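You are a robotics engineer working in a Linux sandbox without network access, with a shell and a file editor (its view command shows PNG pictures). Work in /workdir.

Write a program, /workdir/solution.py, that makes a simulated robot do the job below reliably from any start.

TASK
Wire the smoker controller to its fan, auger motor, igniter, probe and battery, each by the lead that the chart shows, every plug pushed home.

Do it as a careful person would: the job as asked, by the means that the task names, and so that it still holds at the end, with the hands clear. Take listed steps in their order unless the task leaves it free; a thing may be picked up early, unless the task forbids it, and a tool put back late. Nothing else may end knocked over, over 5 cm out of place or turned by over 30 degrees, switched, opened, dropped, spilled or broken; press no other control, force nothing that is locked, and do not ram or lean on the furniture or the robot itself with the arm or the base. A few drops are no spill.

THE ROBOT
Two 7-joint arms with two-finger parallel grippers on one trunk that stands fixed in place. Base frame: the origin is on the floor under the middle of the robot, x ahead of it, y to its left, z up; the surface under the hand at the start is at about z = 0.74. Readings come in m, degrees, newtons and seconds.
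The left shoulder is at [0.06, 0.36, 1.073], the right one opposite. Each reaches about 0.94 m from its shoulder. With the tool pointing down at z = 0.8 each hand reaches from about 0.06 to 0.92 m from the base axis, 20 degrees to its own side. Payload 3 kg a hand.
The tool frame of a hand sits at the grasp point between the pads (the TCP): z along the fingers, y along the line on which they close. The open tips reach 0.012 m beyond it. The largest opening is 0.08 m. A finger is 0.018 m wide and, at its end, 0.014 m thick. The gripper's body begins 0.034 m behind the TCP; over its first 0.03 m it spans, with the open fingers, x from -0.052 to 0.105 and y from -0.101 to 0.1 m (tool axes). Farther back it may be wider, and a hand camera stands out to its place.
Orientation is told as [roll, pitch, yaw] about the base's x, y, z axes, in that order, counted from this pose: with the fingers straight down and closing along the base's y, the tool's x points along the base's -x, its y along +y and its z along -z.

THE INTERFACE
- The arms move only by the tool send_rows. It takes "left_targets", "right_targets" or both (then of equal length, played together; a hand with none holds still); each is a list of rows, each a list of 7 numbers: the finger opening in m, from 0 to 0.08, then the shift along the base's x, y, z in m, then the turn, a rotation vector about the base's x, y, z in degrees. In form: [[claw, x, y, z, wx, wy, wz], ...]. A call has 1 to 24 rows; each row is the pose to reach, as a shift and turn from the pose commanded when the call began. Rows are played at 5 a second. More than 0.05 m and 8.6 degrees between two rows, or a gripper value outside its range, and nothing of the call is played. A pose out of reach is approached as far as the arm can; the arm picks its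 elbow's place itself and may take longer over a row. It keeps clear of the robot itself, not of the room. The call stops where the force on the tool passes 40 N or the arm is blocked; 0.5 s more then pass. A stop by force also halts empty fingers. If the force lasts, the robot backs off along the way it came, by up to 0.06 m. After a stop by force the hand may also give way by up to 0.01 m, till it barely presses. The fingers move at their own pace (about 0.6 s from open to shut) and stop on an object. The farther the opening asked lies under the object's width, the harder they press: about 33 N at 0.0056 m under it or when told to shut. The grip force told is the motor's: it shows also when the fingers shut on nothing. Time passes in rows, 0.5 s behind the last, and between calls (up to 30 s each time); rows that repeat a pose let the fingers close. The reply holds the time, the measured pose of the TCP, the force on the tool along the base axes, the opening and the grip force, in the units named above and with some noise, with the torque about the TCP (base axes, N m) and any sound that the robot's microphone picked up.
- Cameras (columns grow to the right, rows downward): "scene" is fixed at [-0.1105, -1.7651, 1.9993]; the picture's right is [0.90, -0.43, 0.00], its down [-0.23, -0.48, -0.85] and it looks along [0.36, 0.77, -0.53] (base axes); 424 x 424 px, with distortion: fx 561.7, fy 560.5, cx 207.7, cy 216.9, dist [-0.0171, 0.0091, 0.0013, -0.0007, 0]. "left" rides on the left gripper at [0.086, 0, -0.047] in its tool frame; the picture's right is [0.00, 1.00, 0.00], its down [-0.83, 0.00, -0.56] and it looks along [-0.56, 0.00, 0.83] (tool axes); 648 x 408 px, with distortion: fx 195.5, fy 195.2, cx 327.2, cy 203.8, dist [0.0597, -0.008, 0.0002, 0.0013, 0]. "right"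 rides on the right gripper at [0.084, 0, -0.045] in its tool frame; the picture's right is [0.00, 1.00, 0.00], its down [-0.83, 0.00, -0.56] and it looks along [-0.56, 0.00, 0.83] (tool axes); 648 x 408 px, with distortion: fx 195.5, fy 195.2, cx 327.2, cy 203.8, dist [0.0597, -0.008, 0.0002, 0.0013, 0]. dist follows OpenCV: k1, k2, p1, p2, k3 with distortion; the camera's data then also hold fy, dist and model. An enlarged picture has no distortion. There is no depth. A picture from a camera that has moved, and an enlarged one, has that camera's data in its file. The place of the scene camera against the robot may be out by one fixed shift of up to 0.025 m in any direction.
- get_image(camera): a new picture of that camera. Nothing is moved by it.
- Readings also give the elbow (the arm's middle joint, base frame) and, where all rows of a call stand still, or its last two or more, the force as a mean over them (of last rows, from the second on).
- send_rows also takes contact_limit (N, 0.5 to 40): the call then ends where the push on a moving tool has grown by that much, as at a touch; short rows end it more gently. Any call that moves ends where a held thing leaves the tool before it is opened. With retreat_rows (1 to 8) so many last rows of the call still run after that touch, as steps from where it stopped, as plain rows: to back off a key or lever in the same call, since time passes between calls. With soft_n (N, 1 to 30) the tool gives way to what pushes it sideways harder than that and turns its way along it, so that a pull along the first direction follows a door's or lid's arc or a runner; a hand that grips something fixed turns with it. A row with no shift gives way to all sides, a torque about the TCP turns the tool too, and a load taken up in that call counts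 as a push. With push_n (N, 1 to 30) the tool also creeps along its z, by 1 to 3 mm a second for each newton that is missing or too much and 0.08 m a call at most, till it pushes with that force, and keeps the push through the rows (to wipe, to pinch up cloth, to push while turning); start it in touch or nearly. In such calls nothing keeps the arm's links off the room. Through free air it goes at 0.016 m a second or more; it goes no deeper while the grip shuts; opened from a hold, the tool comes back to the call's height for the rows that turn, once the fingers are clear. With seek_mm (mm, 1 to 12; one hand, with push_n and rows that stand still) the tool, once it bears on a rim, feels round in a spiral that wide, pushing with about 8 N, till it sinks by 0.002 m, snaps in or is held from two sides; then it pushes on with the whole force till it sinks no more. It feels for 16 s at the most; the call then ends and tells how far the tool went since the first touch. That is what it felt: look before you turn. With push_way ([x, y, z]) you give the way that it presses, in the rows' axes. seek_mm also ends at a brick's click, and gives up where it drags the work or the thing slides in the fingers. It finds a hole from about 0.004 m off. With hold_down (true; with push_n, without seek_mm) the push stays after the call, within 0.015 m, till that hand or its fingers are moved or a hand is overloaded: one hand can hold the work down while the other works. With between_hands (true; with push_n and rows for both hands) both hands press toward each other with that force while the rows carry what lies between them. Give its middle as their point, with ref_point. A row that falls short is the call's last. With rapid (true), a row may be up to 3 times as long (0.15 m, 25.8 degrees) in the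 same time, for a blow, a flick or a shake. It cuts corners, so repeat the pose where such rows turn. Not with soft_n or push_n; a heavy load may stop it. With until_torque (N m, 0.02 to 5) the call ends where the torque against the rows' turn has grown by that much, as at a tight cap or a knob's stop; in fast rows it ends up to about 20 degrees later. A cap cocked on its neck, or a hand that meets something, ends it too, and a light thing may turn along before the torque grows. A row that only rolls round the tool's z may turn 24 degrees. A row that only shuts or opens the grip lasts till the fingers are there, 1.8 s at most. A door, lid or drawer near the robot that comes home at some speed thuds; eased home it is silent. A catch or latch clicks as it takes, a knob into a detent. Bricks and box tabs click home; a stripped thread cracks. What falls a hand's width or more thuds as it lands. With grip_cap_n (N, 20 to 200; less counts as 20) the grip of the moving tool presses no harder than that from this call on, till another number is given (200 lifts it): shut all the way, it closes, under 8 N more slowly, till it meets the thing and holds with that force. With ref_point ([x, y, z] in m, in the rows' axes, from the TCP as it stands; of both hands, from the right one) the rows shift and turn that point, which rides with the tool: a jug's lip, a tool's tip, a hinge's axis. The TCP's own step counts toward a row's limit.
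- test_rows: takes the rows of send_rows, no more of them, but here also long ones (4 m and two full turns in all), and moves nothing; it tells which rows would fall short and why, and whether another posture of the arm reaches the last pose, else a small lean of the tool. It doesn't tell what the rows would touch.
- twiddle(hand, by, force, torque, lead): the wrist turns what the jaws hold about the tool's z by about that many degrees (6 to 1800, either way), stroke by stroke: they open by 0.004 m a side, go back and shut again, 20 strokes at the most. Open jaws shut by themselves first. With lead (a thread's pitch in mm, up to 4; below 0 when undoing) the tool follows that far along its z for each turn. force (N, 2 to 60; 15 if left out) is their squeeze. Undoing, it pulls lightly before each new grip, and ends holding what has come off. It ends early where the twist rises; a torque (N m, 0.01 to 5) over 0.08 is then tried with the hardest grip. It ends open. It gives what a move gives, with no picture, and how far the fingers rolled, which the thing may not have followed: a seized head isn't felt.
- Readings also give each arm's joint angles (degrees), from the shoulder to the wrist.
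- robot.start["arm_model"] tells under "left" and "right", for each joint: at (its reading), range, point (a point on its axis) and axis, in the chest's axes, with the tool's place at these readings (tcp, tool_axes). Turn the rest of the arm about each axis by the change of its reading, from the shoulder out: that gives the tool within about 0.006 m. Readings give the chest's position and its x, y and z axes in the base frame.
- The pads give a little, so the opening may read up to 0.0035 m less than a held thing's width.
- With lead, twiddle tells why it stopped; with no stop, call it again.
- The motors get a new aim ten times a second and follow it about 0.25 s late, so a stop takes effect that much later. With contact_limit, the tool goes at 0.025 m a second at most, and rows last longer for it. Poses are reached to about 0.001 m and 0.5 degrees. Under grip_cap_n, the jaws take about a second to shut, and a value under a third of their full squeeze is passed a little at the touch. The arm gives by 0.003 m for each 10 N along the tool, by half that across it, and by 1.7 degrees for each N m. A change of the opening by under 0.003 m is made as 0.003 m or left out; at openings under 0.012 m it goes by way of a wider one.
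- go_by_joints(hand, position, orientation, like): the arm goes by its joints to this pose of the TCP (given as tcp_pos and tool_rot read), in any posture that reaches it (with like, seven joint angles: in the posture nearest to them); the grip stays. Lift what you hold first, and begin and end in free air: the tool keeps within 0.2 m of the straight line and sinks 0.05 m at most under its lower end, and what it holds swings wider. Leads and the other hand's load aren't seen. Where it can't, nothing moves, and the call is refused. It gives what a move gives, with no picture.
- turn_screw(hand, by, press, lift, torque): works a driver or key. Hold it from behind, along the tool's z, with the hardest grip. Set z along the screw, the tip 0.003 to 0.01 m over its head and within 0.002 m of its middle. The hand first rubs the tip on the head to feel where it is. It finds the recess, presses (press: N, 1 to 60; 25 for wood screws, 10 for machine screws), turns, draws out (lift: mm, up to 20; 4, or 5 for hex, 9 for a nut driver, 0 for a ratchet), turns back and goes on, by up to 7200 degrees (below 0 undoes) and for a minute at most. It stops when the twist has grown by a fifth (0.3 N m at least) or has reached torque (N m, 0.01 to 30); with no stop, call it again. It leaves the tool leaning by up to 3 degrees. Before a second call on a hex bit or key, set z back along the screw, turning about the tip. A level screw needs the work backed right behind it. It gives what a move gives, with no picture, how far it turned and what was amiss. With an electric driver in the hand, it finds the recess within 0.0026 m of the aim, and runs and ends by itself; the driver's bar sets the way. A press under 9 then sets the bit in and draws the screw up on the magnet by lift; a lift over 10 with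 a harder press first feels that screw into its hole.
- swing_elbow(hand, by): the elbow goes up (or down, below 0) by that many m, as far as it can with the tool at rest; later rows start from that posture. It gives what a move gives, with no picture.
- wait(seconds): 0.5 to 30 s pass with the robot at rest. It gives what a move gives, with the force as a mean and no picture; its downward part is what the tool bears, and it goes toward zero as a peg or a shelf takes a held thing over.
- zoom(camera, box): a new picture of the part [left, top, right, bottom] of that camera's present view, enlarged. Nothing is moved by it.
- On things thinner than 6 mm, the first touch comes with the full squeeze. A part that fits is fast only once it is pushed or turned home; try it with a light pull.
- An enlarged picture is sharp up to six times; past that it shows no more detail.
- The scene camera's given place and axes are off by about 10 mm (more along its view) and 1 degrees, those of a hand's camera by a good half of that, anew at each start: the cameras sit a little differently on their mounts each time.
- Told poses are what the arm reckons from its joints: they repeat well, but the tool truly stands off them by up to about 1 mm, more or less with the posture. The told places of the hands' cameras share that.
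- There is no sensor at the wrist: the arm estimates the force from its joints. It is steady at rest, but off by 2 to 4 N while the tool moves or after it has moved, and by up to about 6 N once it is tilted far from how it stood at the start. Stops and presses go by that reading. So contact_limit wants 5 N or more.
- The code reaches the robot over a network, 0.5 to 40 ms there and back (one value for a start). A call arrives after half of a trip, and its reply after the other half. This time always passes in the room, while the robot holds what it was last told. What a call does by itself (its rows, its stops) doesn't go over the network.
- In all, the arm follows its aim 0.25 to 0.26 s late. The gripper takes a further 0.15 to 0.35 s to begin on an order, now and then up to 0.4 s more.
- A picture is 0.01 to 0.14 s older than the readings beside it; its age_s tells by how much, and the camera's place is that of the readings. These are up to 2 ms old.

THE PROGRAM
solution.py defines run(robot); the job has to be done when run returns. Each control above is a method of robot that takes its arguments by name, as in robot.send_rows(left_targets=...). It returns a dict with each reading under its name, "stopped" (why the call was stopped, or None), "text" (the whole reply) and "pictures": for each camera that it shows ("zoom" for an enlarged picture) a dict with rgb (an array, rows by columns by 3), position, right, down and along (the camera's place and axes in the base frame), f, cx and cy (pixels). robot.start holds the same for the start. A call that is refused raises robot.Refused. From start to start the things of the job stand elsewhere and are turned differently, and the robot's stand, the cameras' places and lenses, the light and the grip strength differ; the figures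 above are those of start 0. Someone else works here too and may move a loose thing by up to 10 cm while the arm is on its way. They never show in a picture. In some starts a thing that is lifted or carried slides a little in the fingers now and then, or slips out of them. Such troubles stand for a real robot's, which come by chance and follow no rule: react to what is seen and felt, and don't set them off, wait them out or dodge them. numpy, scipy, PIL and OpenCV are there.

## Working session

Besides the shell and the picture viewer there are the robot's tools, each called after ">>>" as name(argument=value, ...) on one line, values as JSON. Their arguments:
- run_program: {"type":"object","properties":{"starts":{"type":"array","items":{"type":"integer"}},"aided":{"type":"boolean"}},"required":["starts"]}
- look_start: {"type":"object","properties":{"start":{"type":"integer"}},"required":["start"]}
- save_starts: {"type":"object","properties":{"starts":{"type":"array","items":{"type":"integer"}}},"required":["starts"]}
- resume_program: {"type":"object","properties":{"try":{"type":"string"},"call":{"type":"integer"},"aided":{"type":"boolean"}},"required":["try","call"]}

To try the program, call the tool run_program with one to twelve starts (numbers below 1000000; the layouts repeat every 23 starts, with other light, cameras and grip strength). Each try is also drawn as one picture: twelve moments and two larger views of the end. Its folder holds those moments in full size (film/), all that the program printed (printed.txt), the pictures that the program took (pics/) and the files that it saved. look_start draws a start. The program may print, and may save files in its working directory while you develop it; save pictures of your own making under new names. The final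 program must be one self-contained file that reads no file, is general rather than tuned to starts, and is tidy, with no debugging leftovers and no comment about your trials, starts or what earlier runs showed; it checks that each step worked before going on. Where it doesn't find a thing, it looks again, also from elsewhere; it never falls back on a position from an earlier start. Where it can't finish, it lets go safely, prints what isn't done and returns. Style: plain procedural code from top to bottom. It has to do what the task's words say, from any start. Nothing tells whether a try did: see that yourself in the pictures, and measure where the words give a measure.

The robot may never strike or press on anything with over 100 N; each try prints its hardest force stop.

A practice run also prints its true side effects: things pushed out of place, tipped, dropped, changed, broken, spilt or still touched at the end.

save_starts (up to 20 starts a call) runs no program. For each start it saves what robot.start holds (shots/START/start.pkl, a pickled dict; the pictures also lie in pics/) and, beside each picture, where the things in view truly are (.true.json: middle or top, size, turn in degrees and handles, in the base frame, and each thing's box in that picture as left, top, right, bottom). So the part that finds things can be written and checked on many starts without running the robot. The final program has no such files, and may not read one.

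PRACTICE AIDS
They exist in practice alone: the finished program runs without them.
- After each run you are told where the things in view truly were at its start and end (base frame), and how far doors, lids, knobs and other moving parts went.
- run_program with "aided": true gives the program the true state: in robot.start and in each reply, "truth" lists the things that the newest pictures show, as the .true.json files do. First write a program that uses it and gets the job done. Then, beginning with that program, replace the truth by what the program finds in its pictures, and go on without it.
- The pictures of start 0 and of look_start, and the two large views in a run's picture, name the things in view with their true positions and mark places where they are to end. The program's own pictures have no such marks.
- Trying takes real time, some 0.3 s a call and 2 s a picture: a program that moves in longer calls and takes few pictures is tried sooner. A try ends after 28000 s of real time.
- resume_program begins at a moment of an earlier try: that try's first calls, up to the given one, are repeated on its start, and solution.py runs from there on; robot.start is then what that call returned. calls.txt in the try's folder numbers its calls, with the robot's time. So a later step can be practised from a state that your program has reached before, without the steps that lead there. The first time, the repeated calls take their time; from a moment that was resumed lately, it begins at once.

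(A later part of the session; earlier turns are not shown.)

```bash
cd /workdir; wc -l src/*.py dev/*; cat src/a_base.py
```

```text
  239 src/a_base.py
  149 src/b_panel.py
   95 src/c_chart.py
  125 src/d_table.py
   52 src/e_plug.py
  196 src/f_plan.py
  110 src/g_act.py
   50 src/h_insert.py
   82 src/z_run.py
   42 dev/base.py
   24 dev/geo.py
   24 dev/lib.py
   18 dev/log.py
    5 dev/mk.sh
   19 dev/mont.py
   63 dev/trace.py
   26 dev/x1.py
   29 dev/x2.py
   31 dev/x3.py
   33 dev/x4.py
   18 dev/x5.py
   22 dev/x6.py
   79 dev/x7.py
 1531 total
"""Wire the smoker controller to its five devices with the leads that the chart names."""

from itertools import combinations, product
from types import SimpleNamespace

import cv2
import numpy as np
from scipy import ndimage
from scipy.optimize import least_squares, linear_sum_assignment
from scipy.spatial.transform import Rotation

PORTS = ("FAN", "AUGER", "IGNITER", "PROBE", "POWER")
HANDS = ("left", "right")
SIDE = {"left": 1.0, "right": -1.0}
UP = np.array([0.0, 0.0, 1.0])
TOOL_DOWN = np.diag([-1.0, 1.0, -1.0])
ROW_TURN = 8.3
FAST, STEADY, SLOW, CREEP = 0.045, 0.025, 0.012, 0.004  # m for each row

# Sizes of the things, in m.
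TABLE_GUESS = 0.74
SOCKET_HEIGHT = 0.046
SOCKET_PITCH = 0.042
HOLE_RADIUS, RING_RADIUS = 0.0033, 0.0083
BOARD_EDGE = 0.012
PLUG_RADIUS, PLUG_LENGTH = 0.0065, 0.0265
PIN_LENGTH = 0.009
CABLE_RADIUS = 0.002
CABLE_LENGTH = 0.37
# Outlines of a plug's body and of its boot: places along the axis from the body's middle, with radii.
PLUG_SHAPE = ((0.0132, 0.0054), (0.0122, 0.0065), (-0.0122, 0.0065), (-0.0132, 0.0054))
BOOT_SHAPE = ((-0.0132, 0.0039), (-0.024, 0.0026), (-0.03, 0.002))

# How a plug is held: the lean of the hand, and the TCP's place behind and above the plug's middle.
LEAN = 22.0
GRIP_BACK, GRIP_UP = 0.007, 0.0085
PLUG_OPENING = 0.022
# Heights of the TCP over the table: with the fingertips on it, while carrying, and clear of everything.
TOUCH, CARRY, HOVER = 0.015, 0.085, 0.18


class CannotFinish(Exception):
    """The job cannot be taken any further."""


# ---------------------------------------------------------------- geometry

def unit(v):
    return v / np.linalg.norm(v, axis=-1, keepdims=True)


def wrap(degrees):
    return (degrees + 180.0) % 360.0 - 180.0


def direction(heading, tilt=0.0):
    h, t = np.broadcast_arrays(np.radians(heading), np.radians(tilt))
    return np.stack([np.cos(h) * np.cos(t), np.sin(h) * np.cos(t), np.sin(t)], axis=-1)


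def heading_of(v):
    return np.degrees(np.arctan2(v[..., 1], v[..., 0]))


def tool_axes(heading, lean, roll=0.0):
    """Fingers down, leaning towards the heading, the camera on the side facing away from it."""
    angles = np.stack(np.broadcast_arrays(heading, roll, -lean), axis=-1)
    return Rotation.from_euler("ZXY", angles, degrees=True).as_matrix() @ TOOL_DOWN


def pose(position, heading, lean=LEAN, roll=0.0):
    """One pose, or an array of them, as position, heading, lean and roll."""
    return np.stack(np.broadcast_arrays(*np.transpose(position), heading, lean, roll), axis=-1).astype(float)


def shifted(start, shift):
    return start + np.r_[shift, 0.0, 0.0, 0.0]


def turn_between(start, end):
    return Rotation.from_matrix(end @ start.T).as_rotvec(degrees=True)


# ---------------------------------------------------------------- moving

def call(job, control, **arguments):
    """Run one control of the robot and keep its readings and the sounds it heard."""
    reply = getattr(job.robot, control)(**arguments)
    job.reading = reply
    job.heard += " ".join(line for line in reply["text"].splitlines() if line.startswith("heard"))
    return reply


def measured_pose(job, hand):
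    """Position, heading, lean and roll of a tool; the heading is counted on past half a turn."""
    turn = Rotation.from_euler("xyz", job.reading[hand + "_tool_rot"], degrees=True)
    heading, roll, pitch = turn.as_euler("ZXY", degrees=True)
    known = job.aim[hand][3] if hand in job.aim else 0.0
    return pose(job.reading[hand + "_tcp_pos"], known + wrap(heading - known), -pitch, roll)


def force_on(job, hand):
    return np.array(job.reading[hand + "_wrist_force"])


def steps_through(start, waypoints, speed):
    """Poses through the waypoints, no farther apart than a row may be."""
    steps = []
    for end in waypoints:
        turn = np.linalg.norm(end[3:] - start[3:]) * 1.03
        count = max(np.linalg.norm(end[:3] - start[:3]) / speed, turn / ROW_TURN, 1.0)
        count = int(np.ceil(count - 1e-6))
        steps += [start + (end - start) * (k + 1) / count for k in range(count)]
        start = end
    return steps


def rows_for(start, steps, opening):
    axes = tool_axes(*start[3:])
    return [[float(opening), *(step[:3] - start[:3]).tolist(),
             *turn_between(axes, tool_axes(*step[3:])).tolist()] for step in steps]


def play(job, steps, **options):
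    """Send one call's worth of poses for each named hand. Tells whether nothing stopped them."""
    rows = {hand + "_targets": rows_for(job.aim[hand], poses, job.opening[hand]) for hand, poses in steps.items()}
    stopped = call(job, "send_rows", **rows, **options)["stopped"]
    job.aim.update({hand: measured_pose(job, hand) if stopped else poses[-1] for hand, poses in steps.items()})
    return not stopped


def move(job, paths, speed=FAST, settle=0):
    """Take each named hand through its waypoints, all at once. Tells whether they arrived."""
    steps = {hand: steps_through(job.aim[hand], path, speed) for hand, path in paths.items()}
    count = max(len(s) for s in steps.values()) + settle
    steps = {hand: s + [s[-1]] * (count - len(s)) for hand, s in steps.items()}
    for first in range(0, count, 22):
        arrived = play(job, {hand: s[first:first + 22] for hand, s in steps.items()})
        for hand in HANDS:
            now = measured_pose(job, hand)
            gap = np.abs(now - job.aim[hand])
            if (gap[:3].max() > 0.004 or gap[3:].max() > 2.0) and np.linalg.norm(force_on(job, hand)) < 8:
                job.aim[hand] = now
                arrived = arrived and hand not in paths
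        if not arrived:
            return False
    return True


def set_fingers(job, hand, opening):
    """Open or shut the fingers where the hand stands, and tell how far apart they end."""
    job.opening[hand] = opening
    play(job, {hand: [job.aim[hand]] * 2})
    return job.reading[hand + "_width"]


# ---------------------------------------------------------------- cameras

def camera_axes(picture):
    return Rotation.from_matrix(np.column_stack([picture[k] for k in ("right", "down", "along")])).as_matrix()


def read_mount(start, hand):
    """The told place of a hand's camera in its tool frame, and its lens."""
    picture = start["pictures"][hand]
    tool = Rotation.from_euler("xyz", start[hand + "_tool_rot"], degrees=True).as_matrix() @ TOOL_DOWN
    return SimpleNamespace(origin=tool.T @ (np.array(picture["position"]) - start[hand + "_tcp_pos"]),
                           axes=tool.T @ camera_axes(picture), lens=picture, error=np.zeros(6))


def place_camera(view, error):
    """Set a view's camera to its told place, corrected by the error of the mount."""
    view.origin = view.told_origin + view.told_axes @ error[:3]
    view.axes = view.told_axes @ Rotation.from_rotvec(error[3:]).as_matrix()


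def zoom_box(job, hand, points):
    """The part of a hand camera's present picture that holds the points."""
    mount, now = job.mount[hand], measured_pose(job, hand)
    lens, tool = mount.lens, tool_axes(*now[3:])
    camera = SimpleNamespace(told_origin=now[:3] + tool @ mount.origin, told_axes=tool @ mount.axes)
    place_camera(camera, mount.error)
    seen = (points - camera.origin) @ camera.axes
    flat = seen[:, :2] / np.maximum(seen[:, 2:], 0.01)
    square = np.minimum((flat ** 2).sum(axis=1, keepdims=True), 4.0)
    k1, k2 = lens.get("dist", (0.0, 0.0))[:2]
    pixels = flat * (1 + k1 * square + k2 * square ** 2) * lens["f"] + [lens["cx"], lens["cy"]]
    size = np.array(lens["rgb"].shape[1::-1])
    low = np.clip(np.floor(pixels.min(axis=0)), 0, size - 40)
    high = np.clip(np.ceil(pixels.max(axis=0)), low + 40, size)
    return [int(v) for v in (*low, *high)]


def look(job, hand, points):
    """An enlarged picture of the points from a hand's camera."""
    picture = job.robot.zoom(camera=hand, box=zoom_box(job, hand, np.asarray(points)))["pictures"]["zoom"]
    view = SimpleNamespace(hand=hand, rgb=np.asarray(picture["rgb"]), focal=picture["f"],
                           centre=np.array([picture["cx"], picture["cy"]]) - 0.5,
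                           told_origin=np.array(picture["position"]), told_axes=camera_axes(picture))
    place_camera(view, job.mount[hand].error)
    return view


def corners(middle, *halves):
    """The corners of the box that reaches from the middle by each half edge, both ways."""
    points = np.array([middle], float)
    for half in halves:
        points = np.vstack([points - half, points + half])
    return points


def project(view, points):
    seen = (points - view.origin) @ view.axes
    return seen[..., :2] / np.maximum(seen[..., 2:], 1e-3) * view.focal + view.centre


def rays(view, pixels):
    flat = (np.asarray(pixels, float) - view.centre) / view.focal
    return unit(np.concatenate([flat, np.ones_like(flat[..., :1])], axis=-1) @ view.axes.T)


def on_plane(view, pixels, point, normal):
    way = rays(view, pixels)
    return view.origin + way * ((point - view.origin) @ normal / (way @ normal))[..., None]


def resample(view, points, image=None):
    """What a view shows at a grid of points, and where it shows anything."""
    image = view.rgb if image is None else image
    pixels = project(view, points).astype(np.float32)
    inside = ((pixels >= 0) & (pixels <= np.array(image.shape[1::-1]) - 1)).all(axis=-1)
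    return cv2.remap(image, pixels[..., 0], pixels[..., 1], cv2.INTER_LINEAR,
                     borderMode=cv2.BORDER_REPLICATE), inside


def grid(corner, across, down, width, height):
    return corner + np.arange(width)[None, :, None] * across + np.arange(height)[:, None, None] * down
```

```bash
cd /workdir; cat src/f_plan.py src/g_act.py
```

```text
# ---------------------------------------------------------------- where a hand can go and grip

def hand_points():
    """Points on the outside of a hand, in its tool frame: body, block, camera and fingertips."""
    body = [(x, y, -0.034) for x in (-0.022, 0.022) for y in np.linspace(-0.102, 0.102, 11)]
    wider = [(x, y, -0.06) for x in (-0.032, 0.032) for y in (-0.102, 0.102)]
    block = [(-0.053, y, -0.046) for y in (-0.016, 0.016)]
    camera = [(x, y, z) for x, z in ((0.088, -0.04), (0.106, -0.06)) for y in (-0.024, 0.0, 0.024)]
    tips = [(x, y, 0.012) for x in (-0.009, 0.009) for y in (-0.034, 0.0, 0.034)]
    return np.array(body + wider + block + camera + tips)


def clearance(job, poses, plugged):
    """How far a hand down at the table stays off the panel and off the plugs in the given sockets."""
    points = poses[:, None, :3] + hand_points() @ tool_axes(*poses[:, 3:].T).transpose(0, 2, 1)
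    out, left, up = panel_place(job, points)
    sockets = panel_place(job, job.sockets)[1]
    wall = np.where(up < -0.028, BOARD_EDGE, 0.0)
    for socket in plugged:
        wall[(np.abs(left - sockets[socket]) < 0.022) & (up < 0.018)] = 0.05
    wall[(left > sockets.max() + 0.13) | (left < sockets.min() - 0.13)] = -1.0
    return (out - wall).min(axis=1)


def within_turn(job, hand, poses):
    """The poses with their headings counted the way round that the arm's wrist can turn."""
    middle = heading_of(poses[..., :3] - job.shoulder[hand]) - 12 * SIDE[hand]
    return pose(poses[..., :3], middle + wrap(poses[..., 3] - middle), poses[..., 4])


def in_reach(job, hand, poses):
    wrist = poses[..., :3] - 0.207 * tool_axes(*poses[..., 3:].T)[..., 2]
    turn = wrap(SIDE[hand] * (poses[..., 3] - heading_of(poses[..., :3] - job.shoulder[hand])) + 12)
    return (np.linalg.norm(wrist - job.shoulder[hand], axis=-1) < 0.795) & (np.abs(turn) < 134)


def grip_poses(job, middles, headings, back=GRIP_BACK):
    """Poses with the fingertips on the table, so far behind each of the middles."""
    places = np.atleast_2d(middles - np.asarray(back)[..., None] * direction(headings))
    return pose(np.c_[places[:, :2], np.full(len(places), job.table + TOUCH)], headings)


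def socket_pose(job, socket, out):
    """The pose that holds a plug in line with a socket, so far short of home."""
    return pose(job.sockets[socket] - job.inward * (PLUG_LENGTH / 2 + GRIP_BACK + out) + UP * GRIP_UP, job.ahead)


def hands_for(job, sockets):
    """The hands that can push a plug into one of the sockets."""
    return [hand for hand in HANDS if any(in_reach(job, hand, socket_pose(job, socket, -0.01)) for socket in sockets)]


def covered(job, image, poses, inner, outer, length=0.008):
    """The share of two strips, one on each side of each pose, that a map shows as covered, added up."""
    along, across = (values.ravel() for values in np.meshgrid(np.linspace(-length, length, 5), np.linspace(inner, outer, 7)))
    ahead, aside = direction(poses[:, 3, None]), direction(poses[:, 3, None] + 90)
    return sum(map_value(job, image, poses[:, None, :3] + along[:, None] * ahead + side * across[:, None] * aside).mean(axis=1)
               for side in (-1, 1))


def clutter(job, scene, lead, poses, opening):
    """About how many cables would come under the fingers, or between them beside the lead."""
    return 4 * (covered(job, scene.shares.max(axis=0), poses, opening / 2, opening / 2 + 0.015)
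                + covered(job, other_leads(scene.shares, lead), poses, 0.0, opening / 2))


def hang_depth(job, lead, points):
    """How far points lie inside the place in front of the panel where a wired lead hangs."""
    out, left, _ = panel_place(job, points)
    first, last = np.sort(panel_place(job, job.sockets[job.ports[lead]])[1])
    depth = 0.055 + 0.38 * np.sqrt(max(CABLE_LENGTH ** 2 - (last - first) ** 2, 0.0))
    beside = np.maximum(first - left, left - last)
    return np.maximum(np.minimum(depth - out, 0.03 - beside), np.minimum(0.13 - out, 0.09 - beside))


def along_lead(job, scene, lead, start):
    """A map of the distances along a lead from its part nearest to the start."""
    points = table_grid(job)[::2, ::2]
    seen = cv2.blur(scene.shares[lead], (3, 3))[::2, ::2] > 0.45
    band = ndimage.binary_dilation(seen, iterations=3)
    gaps = np.where(seen, np.linalg.norm((points - start)[..., :2], axis=2), 9.0)
    reached = np.uint8(seen & (gaps <= gaps.min() + 0.002))
    distance = np.full(seen.shape, 9.0)
    for step in range(240):
        distance[(reached > 0) & (distance > 1)] = 0.002 * step
        reached = cv2.dilate(reached, cv2.getStructuringElement(cv2.MORPH_CROSS if step % 2 else cv2.MORPH_RECT, (3, 3))) * band
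    return SimpleNamespace(points=points[seen], distance=distance[seen],
                           image=np.kron(distance, np.ones((2, 2))))


def tried_before(job, poses):
    """How often a grip close to each pose has failed."""
    return sum(((np.linalg.norm(poses[:, :2] - other[:2], axis=1) < 0.015) & (np.abs(wrap(poses[:, 3] - other[3])) < 40))
               * 1.0 for other in job.failed) + np.zeros(len(poses))


def plug_grips(job, scene, plug):
    """The ways to take a plug by its body, one for each hand that can, with what speaks against each."""
    poses = grip_poses(job, plug.middle, plug.heading)
    cost = clutter(job, scene, plug.lead, poses, PLUG_OPENING + 0.002)[0]
    if clearance(job, poses, job.home)[0] < 0.006 or cost > 2.2:
        return []
    return [SimpleNamespace(hand=hand, lead=plug.lead, plug=plug, pose=within_turn(job, hand, poses[0]),
                            opening=PLUG_OPENING, by_body=True, beyond=GRIP_BACK, flip=0.0,
                            cost=1.5 * cost + 1.5 * tried_before(job, poses)[0] + 0.3 * (SIDE[hand] * poses[0, 1] < 0))
            for hand in HANDS if in_reach(job, hand, poses)[0]]


def cable_grips(job, scene, plug, near=None):
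    """For each hand, the best way to pinch the cable behind a plug; if asked, close to a given grip."""
    trace = along_lead(job, scene, plug.lead, plug.middle)
    usable = (trace.distance > 0.035) & (trace.distance < 0.3)
    usable &= map_value(job, cv2.blur(scene.shares[plug.lead], (3, 3)), trace.points) > 0.6
    for socket in set(job.ports[plug.lead]) & job.home:
        usable &= np.linalg.norm(trace.points - job.sockets[socket], axis=1) > 0.1
    if near is not None:
        usable &= np.linalg.norm((trace.points - near.pose[:3])[:, :2], axis=1) < 0.03
    chosen = np.flatnonzero(usable)[::1 if near else 3]
    if len(chosen) == 0:
        return []
    chosen, headings = (values.ravel() for values in np.meshgrid(chosen, np.arange(-180.0, 180.0, 15.0)))
    poses = grip_poses(job, trace.points[chosen], headings, -0.003)
    openings = (0.02, 0.036)
    own = cv2.blur(scene.shares[plug.lead], (5, 5))
    costs = np.array([2 * clutter(job, scene, plug.lead, poses, opening) + 20 * (opening - 0.02)
                      + 1.5 * covered(job, own, poses, 0.005, opening / 2) for opening in openings])
    costs += 2.5 * np.abs(trace.distance[chosen] - 0.06) + 1.5 * tried_before(job, poses)
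    costs[:, clearance(job, poses, job.home) < 0.007] = np.inf
    grips = []
    for hand in HANDS:
        possible = np.where(in_reach(job, hand, poses), costs + 0.3 * (SIDE[hand] * poses[:, 1] < 0), np.inf)
        wide, best = np.unravel_index(np.argmin(possible), possible.shape)
        if possible[wide, best] < 5:
            front, back = map_value(job, trace.image, trace.points[chosen[best]] + np.outer([0.005, -0.005], direction(headings[best])))
            grips.append(SimpleNamespace(hand=hand, lead=plug.lead, plug=plug, pose=within_turn(job, hand, poses[best]),
                                         opening=openings[wide], by_body=False, flip=180.0 * (back < front),
                                         beyond=trace.distance[chosen[best]], cost=0.8 + possible[wide, best]))
    return grips


def far_end(job, scene, plug):
    """Where the other end of a plug's lead is, as far as that is known."""
    ends = [job.sockets[socket] - 0.05 * job.inward for socket in job.ports[plug.lead] if socket in job.home]
    ends += [other.middle for other in scene.plugs[plug.lead] if other is not plug]
    return ends[0] if ends else plug.middle - 0.1 * direction(plug.heading)


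def lying_costs(job, lead, middles, headings, hands):
    """What speaks against plugs of a lead lying so, if one of the hands is to take them later."""
    poses = grip_poses(job, middles, headings)
    room = clearance(job, poses, job.home | {socket for earlier in job.ports[:lead] for socket in earlier})
    costs = np.clip((0.035 - room) / 0.03, 0, 2)
    costs += np.clip((panel_place(job, middles)[0] - job.free[1] + 0.055) / 0.025, 0, 3) ** 2
    costs += 1.5 * ~np.any([in_reach(job, hand, shifted(poses, -0.025 * SIDE[hand] * job.left)) for hand in hands], axis=0)
    for earlier in range(lead):
        costs += np.clip(hang_depth(job, earlier, middles) / 0.015 + 1, 0, 1) * (0.7 if lead == job.lead else 2.0)
    return costs


def trailing(job, end, points):
    """Where a loose end comes to lie, and how it points, when its lead is drawn to each of the points."""
    gaps = (end.middle - points) * [1, 1, 0]
    drawn = np.linalg.norm(gaps, axis=-1) > CABLE_LENGTH
    return (np.where(drawn[:, None], points + unit(gaps) * CABLE_LENGTH, end.middle),
            np.where(drawn, heading_of(gaps), end.heading))


def best_place(job, scene, grip):
    """The pose in which to let go of a grip so that its plug lies free for the hand that needs it."""
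    near, far, left, right = job.free
    out, aside, headings = (values.ravel() for values in np.meshgrid(
        np.arange(near + 0.08, far - 0.03, 0.015), np.arange(right + 0.06, left - 0.06, 0.025), np.arange(-120.0, 121.0, 30.0)))
    middles = on_panel(job, out, aside, PLUG_RADIUS - SOCKET_HEIGHT)
    poses = grip_poses(job, middles, headings, grip.beyond)
    poses[:, 3] += grip.flip
    sockets = open_sockets(job, grip.lead)
    hands = hands_for(job, sockets)
    end = far_end(job, scene, grip.plug)
    others = cv2.blur(other_leads(scene.shares, grip.lead), (9, 9))
    costs = (lying_costs(job, grip.lead, middles, headings, hands)
             + 4 * covered(job, others, grip_poses(job, middles, headings), 0.0, 0.035, 0.025)
             + 2 * covered(job, others, poses, 0.0, 0.026)
             + 0.4 * (1 - np.cos(np.radians(headings - heading_of(middles - end))))
             + 0.6 * np.linalg.norm(poses[:, :2] - grip.pose[:2], axis=1)
             + 0.5 * (np.linalg.norm(middles - grip.plug.middle, axis=1) < 0.04))
    for other in scene.plugs[grip.lead]:
        if other is not grip.plug:
            costs += 0.3 * np.minimum(lying_costs(job, grip.lead, *trailing(job, other, middles), hands), 3)
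            costs += 2.0 * (np.linalg.norm(middles - other.middle, axis=1) < 0.05)
    if len(sockets) == 1:
        costs += 100 * np.maximum(np.linalg.norm(middles - end, axis=1) - 0.72 * CABLE_LENGTH, 0)
    allowed = in_reach(job, grip.hand, poses) & (clearance(job, poses, job.home) > 0.02)
    allowed &= panel_place(job, poses[:, :3])[0] < far - 0.015
    return within_turn(job, grip.hand, poses[np.argmin(costs + 1000 * ~allowed)])


# ---------------------------------------------------------------- taking and putting down

def at_height(job, start, height):
    return shifted(start, UP * (job.table + height - start[2]))


def parked(job, hand):
    return pose([0.55, 0.55 * SIDE[hand], job.table + 0.3], 0, 0)


def hover_over(job, hand, target):
    """Bring a hand high over a pose, with the other one out of its way."""
    other = HANDS[hand == "left"]
    away = {other: [parked(job, other)]} if SIDE[hand] * (target[1] - job.aim[other][1]) < 0.7 else {}
    goal = at_height(job, target, HOVER)
    return move(job, {hand: [goal], **away}, settle=1) or move(job, {hand: [goal]}, settle=1)


def rise(job, hand):
    """Let go and lift the hand clear of everything."""
    set_fingers(job, hand, max(job.opening[hand], PLUG_OPENING + 0.002))
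    start = job.aim[hand]
    back = -job.inward * np.clip(0.06 - panel_place(job, start[:3])[0], 0, 0.04)
    move(job, {hand: [shifted(start, UP * 0.025 + 0.1 * back), at_height(job, shifted(start, back), HOVER)]}, STEADY)


def close_look(job, scene, grip):
    """Renew the map around a grip from the hand above it. Gives the view and the lead's plugs in it."""
    view = look(job, grip.hand, corners(grip.pose[:3], job.left * 0.065, job.inward * 0.065))
    points = table_grid(job)
    rows, columns = np.nonzero(np.abs(points - grip.pose[:3])[..., :2].max(axis=2) < 0.06)
    part = np.s_[rows.min():rows.max() + 1, columns.min():columns.max() + 1]
    image, inside = resample(view, points[part])
    shares = lead_shares(job, image, ground_of(image, 60))
    scene.shares[(..., *part)] = np.where(inside, shares, scene.shares[(..., *part)])
    return view, find_plugs(job, view, shares, grip.lead, points[part])


def aim_at_plug(job, scene, grip):
    """From two heights, see exactly how the plug lies. Gives the grip for that, or None."""
    high, plugs = close_look(job, scene, grip)
    plugs = [plug for plug in plugs if plug.score > 0.55 and np.linalg.norm(plug.middle - grip.plug.middle) < 0.016]
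    if not plugs:
        return None
    plug = fit_plug(job, [high], max(plugs, key=lambda plug: plug.score))
    for views in ([high], [high, None]):
        if len(views) == 2:
            views[1] = look(job, grip.hand, corners(plug.middle, job.left * 0.035, job.inward * 0.035, UP * 0.02))
            plug = fit_plug(job, views, plug)
        grips = [other for other in plug_grips(job, scene, plug) if other.hand == grip.hand]
        if plug.score < 0.6 or not grips or abs(grips[0].pose[3] - job.aim[grip.hand][3]) > 30:
            return None
        if len(views) == 1 and not move(job, {grip.hand: [at_height(job, grips[0].pose, 0.07)]}, STEADY, settle=1):
            return None
    grips[0].pose[2] += max(plug.middle[2] - job.table - PLUG_RADIUS - 0.003, 0.0)
    grips[0].plug = grip.plug
    return grips[0]


def aim_at_cable(job, scene, grip):
    """From above, see exactly where the cable can be pinched. Gives the grip for that, or None."""
    close_look(job, scene, grip)
    grips = [other for other in cable_grips(job, scene, grip.plug, grip) if other.hand == grip.hand]
    if grips and hover_over(job, grip.hand, grips[0].pose) \
            and move(job, {grip.hand: [at_height(job, grips[0].pose, 0.07)]}, STEADY):
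        return grips[0]
    return None


def holding(job, grip):
    width = job.reading[grip.hand + "_width"]
    return 0.0095 < width < 0.0185 if grip.by_body else 0.0008 < width < 0.0095


def take(job, scene, grip):
    """Carry out a planned grip and lift it. Gives the grip as it was made, or None with the hand clear again."""
    hand, made = grip.hand, None
    job.opening[hand] = grip.opening
    if hover_over(job, hand, grip.pose):
        made = (aim_at_plug if grip.by_body else aim_at_cable)(job, scene, grip)
    if made is not None:
        job.opening[hand] = made.opening
        if (move(job, {hand: [shifted(made.pose, UP * 0.018)]}, SLOW)
                and move(job, {hand: [shifted(made.pose, -UP * 0.001)]}, 0.006)):
            set_fingers(job, hand, 0.0)
            if holding(job, made) and move(job, {hand: [at_height(job, made.pose, CARRY)]}, STEADY) and holding(job, made):
                return made
    job.failed.append(grip.pose)
    rise(job, hand)
    return None


def carry(job, grip, goal):
    """Take what is held to above a goal, low and well in front of the panel, so that the lead trails there."""
    start, goal = at_height(job, job.aim[grip.hand], CARRY), at_height(job, goal, CARRY)
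    alone = len(open_sockets(job, grip.lead)) == 2
    lane = 0.19 if alone and abs((goal - start)[:3] @ job.left) > 0.15 else 0.13
    path = [shifted(end, -job.inward * max(lane - panel_place(job, end[:3])[0], 0.0)) for end in (start, goal)]
    return move(job, {grip.hand: [start, *path, goal]}, 0.035) and holding(job, grip)


def put_down(job, scene, grip):
    """Lay what is held where its plug is easy to take, and let go."""
    goal = best_place(job, scene, grip)
    drawn = shifted(goal, direction(goal[3] + grip.flip) * min(grip.beyond, 0.1))
    if carry(job, grip, drawn) and move(job, {grip.hand: [shifted(goal, UP * 0.02)]}, STEADY):
        move(job, {grip.hand: [shifted(goal, UP * 0.002)]}, 0.006)
    rise(job, grip.hand)
```

```bash
cd /workdir; cat src/h_insert.py src/z_run.py dev/trace.py dev/log.py dev/lib.py dev/mk.sh
```

```text
# ---------------------------------------------------------------- plugging in

def sight_socket(job, grip, socket):
    """With the held plug just under a socket, see both. Gives the pose that brings the plug home, or None."""
    hand = grip.hand
    if not move(job, {hand: [shifted(socket_pose(job, socket, 0.028), -UP * 0.02)]}, STEADY, settle=2):
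        return None
    now = measured_pose(job, hand)
    view = look(job, hand, corners(now[:3], job.left * 0.025, UP * 0.026))
    rings = on_plane(view, find_rings(view, job.sockets[socket], job.left, 0.016, 0.016, 0.00025), job.sockets[socket], job.inward)
    ring = rings[0] if len(rings) == 1 else job.sockets[socket]
    print('   ring', len(rings), np.round((ring - job.sockets[socket]) * 1000, 1), 'lag', np.round((now - job.aim[hand])[:3] * 1000, 1))
    return shifted(socket_pose(job, socket, 0.0), ring - job.sockets[socket])


def push_in(job, hand, home):
    """Push harder and harder while the pin goes in. Tells whether the plug snapped home."""
    move(job, {hand: [shifted(home, -job.inward * 0.028), shifted(home, -job.inward * 0.014)]}, SLOW)
    job.heard = ""
    for past in (0.001, 0.005, 0.008, 0.011):
        free = play(job, {hand: steps_through(job.aim[hand], [shifted(home, job.inward * past)], 0.003)})
        depth = (measured_pose(job, hand) - home)[:3] @ job.inward
        print('   push', past, 'depth %.1f' % (depth * 1000), force_on(job, hand), job.heard, job.reading[hand + '_width'])
        if "snap" in job.heard:
            return True
        if not free or depth < -0.0055:
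            break
    return False


def plug_in(job, scene, grip, socket):
    """Bring the held plug to a socket and push it home; if that fails, lay it down again."""
    hand = grip.hand
    if carry(job, grip, socket_pose(job, socket, 0.05)):
        for _ in range(2):
            home = sight_socket(job, grip, socket)
            if home is None or not holding(job, grip):
                break
            if push_in(job, hand, home):
                job.home.add(socket)
                move(job, {hand: [shifted(job.aim[hand], (measured_pose(job, hand) - job.aim[hand])[:3] @ job.inward * job.inward)]}, CREEP)
                rise(job, hand)
                return
            move(job, {hand: [shifted(home, -job.inward * 0.028)]}, 0.008)
    if holding(job, grip):
        put_down(job, scene, grip)
    else:
        rise(job, hand)


# ---------------------------------------------------------------- the job

def loose_ends(job, scene, lead):
    """A lead's loose plugs; if none shows, the place where the cable goes out of sight stands for one."""
    if scene.plugs[lead]:
        return scene.plugs[lead]
    plugged = [job.sockets[socket] for socket in job.ports[lead] if socket in job.home]
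    trace = along_lead(job, scene, lead, plugged[0] if plugged else job.middle)
    if not (trace.distance < 1).any():
        return []
    end = trace.points[np.argmax(trace.distance * (trace.distance < 1))]
    return [SimpleNamespace(lead=lead, middle=end, heading=0.0, tilt=0.0, score=0.0)]


def grips_for(job, scene, plug):
    return (plug_grips(job, scene, plug) if plug.score else []) + cable_grips(job, scene, plug)


def make_room(job, scene):
    """Move one plug of a later lead out of the place where this lead will hang. Tells whether one was there."""
    plugs = [plug for later in scene.plugs[job.lead + 1:] for plug in later if hang_depth(job, job.lead, plug.middle) > 0]
    grips = [grip for plug in plugs for grip in grips_for(job, scene, plug)]
    if not grips:
        return False
    grip = take(job, scene, min(grips, key=lambda grip: grip.cost))
    if grip is not None:
        put_down(job, scene, grip)
    return True


def advance(job, scene):
    """Plug in one end of the present lead, or else lay an end where that can be done next."""
    sockets = open_sockets(job, job.lead)
    options = []
    for plug in loose_ends(job, scene, job.lead):
        for grip in grips_for(job, scene, plug):
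            options.append((grip.cost + 2.0 - 0.5 * (not grip.by_body and grip.hand in hands_for(job, sockets)), grip, None))
            for socket in sockets:
                if grip.by_body and grip.hand in hands_for(job, [socket]):
                    rest = hands_for(job, [other for other in sockets if other != socket])
                    lane = job.sockets[[socket]] - 0.17 * job.inward
                    tail = sum(lying_costs(job, job.lead, *trailing(job, other, lane), rest)[0]
                               for other in scene.plugs[job.lead] if other is not plug)
                    options.append((grip.cost + 0.4 * min(tail, 3.0), grip, socket))
    if options:
        _, grip, socket = min(options, key=lambda option: option[0])
        grip = take(job, scene, grip)
        if grip is not None and socket is not None:
            plug_in(job, scene, grip, socket)
        elif grip is not None:
            put_down(job, scene, grip)


def wire(job, lead):
    """Connect one port of the controller to its device."""
    job.lead, job.failed = lead, []
    clearings = 0
    for _ in range(18):
        if not open_sockets(job, lead):
            return
        scene = map_table(job, look_at_table(job))
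        if clearings < 6 and make_room(job, scene):
            clearings += 1
        else:
            advance(job, scene)


def run(robot):
    chest = np.array(robot.start["chest position"])
    job = SimpleNamespace(robot=robot, reading=robot.start, heard="", aim={}, opening=dict.fromkeys(HANDS, 0.08),
                          mount={hand: read_mount(robot.start, hand) for hand in HANDS}, home=set(),
                          shoulder={hand: chest + robot.start["arm_model"][hand]["point"][0] for hand in HANDS},
                          free=(BOARD_EDGE, 0.34, 0.7, -0.7))
    job.aim = {hand: measured_pose(job, hand) for hand in HANDS}
    find_controller(job)
    job.ports = read_labels(job, calibrate(job))
    job.colours = read_chart(job)
    measure_table(job, look_at_table(job))
    for lead in range(len(PORTS)):
        wire(job, lead)
    look_at_table(job)
    print("HOME", sorted(job.home), job.reading["t"])
# ======== dev tracing
import io, builtins
np.set_printoptions(precision=3, suppress=True, linewidth=200)
NAMES = ['orange', 'red', 'purple', 'green', 'white']
_out = open('trace.txt', 'w', buffering=1)
_print = builtins.print
def print(*a):
    _print(*a, file=_out)
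    if a and str(a[0]).startswith(('HOME', 'Not')): _print(*a)
def _pp(job, p):
    o, l, u = panel_place(job, p[:3]); return '(%.3f %+.3f h%.0f)' % (o, l, p[3])
NCALL = [0]
class _R:
    def __init__(s, r): s._r = r; s.start = r.start; s.Refused = r.Refused
    def __getattr__(s, n):
        f = getattr(s._r, n)
        def g(**k):
            NCALL[0] += 1
            return f(**k)
        return g
_run = run
def run(robot):
    return _run(_R(robot))
_call = call
def call(job, control, **k):
    r = _call(job, control, **k)
    h = [l for l in r['text'].splitlines() if l.startswith('heard') and 'snap' not in l or 'short' in l]
    if r['stopped'] or h: print('   !! #%d t%.0f' % (NCALL[0], r['t']), (r['stopped'] or '')[:140], [x[:170] for x in h])
    return r
_move = move
def move(job, paths, *a, **k):
    ok = _move(job, paths, *a, **k)
    if not ok: print('   move failed', inspect.stack()[1].function, {h: np.round((job.aim[h] - p[-1]) * [1000, 1000, 1000, 1, 1, 1]) for h, p in paths.items()})
    return ok
import inspect
_map = map_table
def map_table(job, views):
    scene = _map(job, views)
    print('SURVEY #%d v%d t%.0f lead %s home %s' % (NCALL[0], views[0].index, job.reading['t'], NAMES[job.lead], sorted(job.home)),
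          ' '.join(NAMES[p.lead][0] + _pp(job, np.r_[p.middle, p.heading]) for ps in scene.plugs for p in ps))
    return scene
_take = take
def take(job, scene, g):
    print(' take', inspect.stack()[1].function, NAMES[g.lead], g.hand, 'body' if g.by_body else 'cable s=%.2f o=%.3f' % (g.beyond, g.opening), _pp(job, g.pose), 'cost %.2f' % g.cost, 'v%d' % len(LOG))
    m = _take(job, scene, g)
    print('   ->', None if m is None else 'cost %.2f w=%.4f' % (m.cost, job.reading[g.hand + '_width']))
    return m
_fit = fit_plug
def fit_plug(job, views, plug):
    q = _fit(job, views, plug)
    if len(views) > 1 or q.score < 0.75: print('   fit%d dz %.1f tilt %.0f score %.2f' % (len(views), (q.middle[2] - job.table - PLUG_RADIUS) * 1000, q.tilt, q.score))
    return q
_sf = set_fingers
def set_fingers(job, hand, o):
    w = _sf(job, hand, o)
    if o == 0: print('   shut w=%.4f z=%.1f F' % (w, (measured_pose(job, hand)[2] - job.table - TOUCH) * 1000), force_on(job, hand))
    return w
_bp = best_place
def best_place(job, scene, g):
    p = _bp(job, scene, g); print('   place', _pp(job, p), 'flip', g.flip); return p
_pi = plug_in
def plug_in(job, scene, g, s):
    print('   plug_in socket', s, '#%d v%d' % (NCALL[0], len(LOG))); return _pi(job, scene, g, s)


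# ======== dev logging
import pickle, os, time
_look = look
LOG = []
def look(job, hand, points):
    view = _look(job, hand, points)
    import inspect
    view.tag = inspect.stack()[1].function
    view.index = len(LOG)
    view.t = job.reading['t']
    os.makedirs('v', exist_ok=True)
    cv2.imwrite('v/%03d.png' % view.index, view.rgb[..., ::-1])
    LOG.append({k: v for k, v in vars(view).items() if k != 'rgb'} | {'aim': job.aim[hand].copy(), 'width': job.reading[hand + '_width']})
    pickle.dump((LOG, {k: v for k, v in vars(job).items() if k not in ('robot', 'reading', 'mount', 'map')},
                 {h: {k: (v if k != 'lens' else {a: b for a, b in v.items() if a != 'rgb'}) for k, v in vars(m).items()} for h, m in job.mount.items()}), open('log.pkl', 'wb'))
    return view
import pickle,glob,sys,os
exec(''.join(open(f).read() for f in sorted(glob.glob('/workdir/src/[a-y]_*.py'))))
sys.path.insert(0,'/workdir/dev')
from mont import mont
np.set_printoptions(precision=4,suppress=True,linewidth=200)
class View(SimpleNamespace):
    @property
    def rgb(self):
        if '_rgb' not in self.__dict__: self._rgb=cv2.imread('%s/v/%03d.png'%(self.run,self.index))[...,::-1].copy()
        return self._rgb
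def load(run):
    if not os.path.isdir(run): run='/workdir/runs/'+run
    L,j,m=pickle.load(open(run+'/log.pkl','rb'))
    job=SimpleNamespace(**j); job.mount={h:SimpleNamespace(**v) for h,v in m.items()}
    V=[View(run=run,**l) for l in L]
    for v in V: place_camera(v,job.mount[v.hand].error)
    return job,V
def show(ims,cols=4,w=480,labels=None,flip=False,out='/workdir/tmp/m.png'):
    o=[]
    for k,im in enumerate(ims):
        im=(im[::-1,::-1] if flip else im).copy()
        if labels is not None: cv2.putText(im,str(labels[k]),(4,int(22*im.shape[1]/w)),0,0.6*im.shape[1]/w,(255,255,0),max(1,int(1.5*im.shape[1]/w)))
        o.append(im)
    mont(o,cols,out,w)
#!/bin/bash
# usage: mk.sh [experiment file]  -> solution.py with dev logging
cd /workdir
if [ -n "$1" ]; then cat src/[a-y]_*.py dev/log.py $1 > solution.py; else cat src/[a-z]_*.py dev/log.py dev/trace.py > solution.py; fi
python3 -m py_compile solution.py && echo built
```

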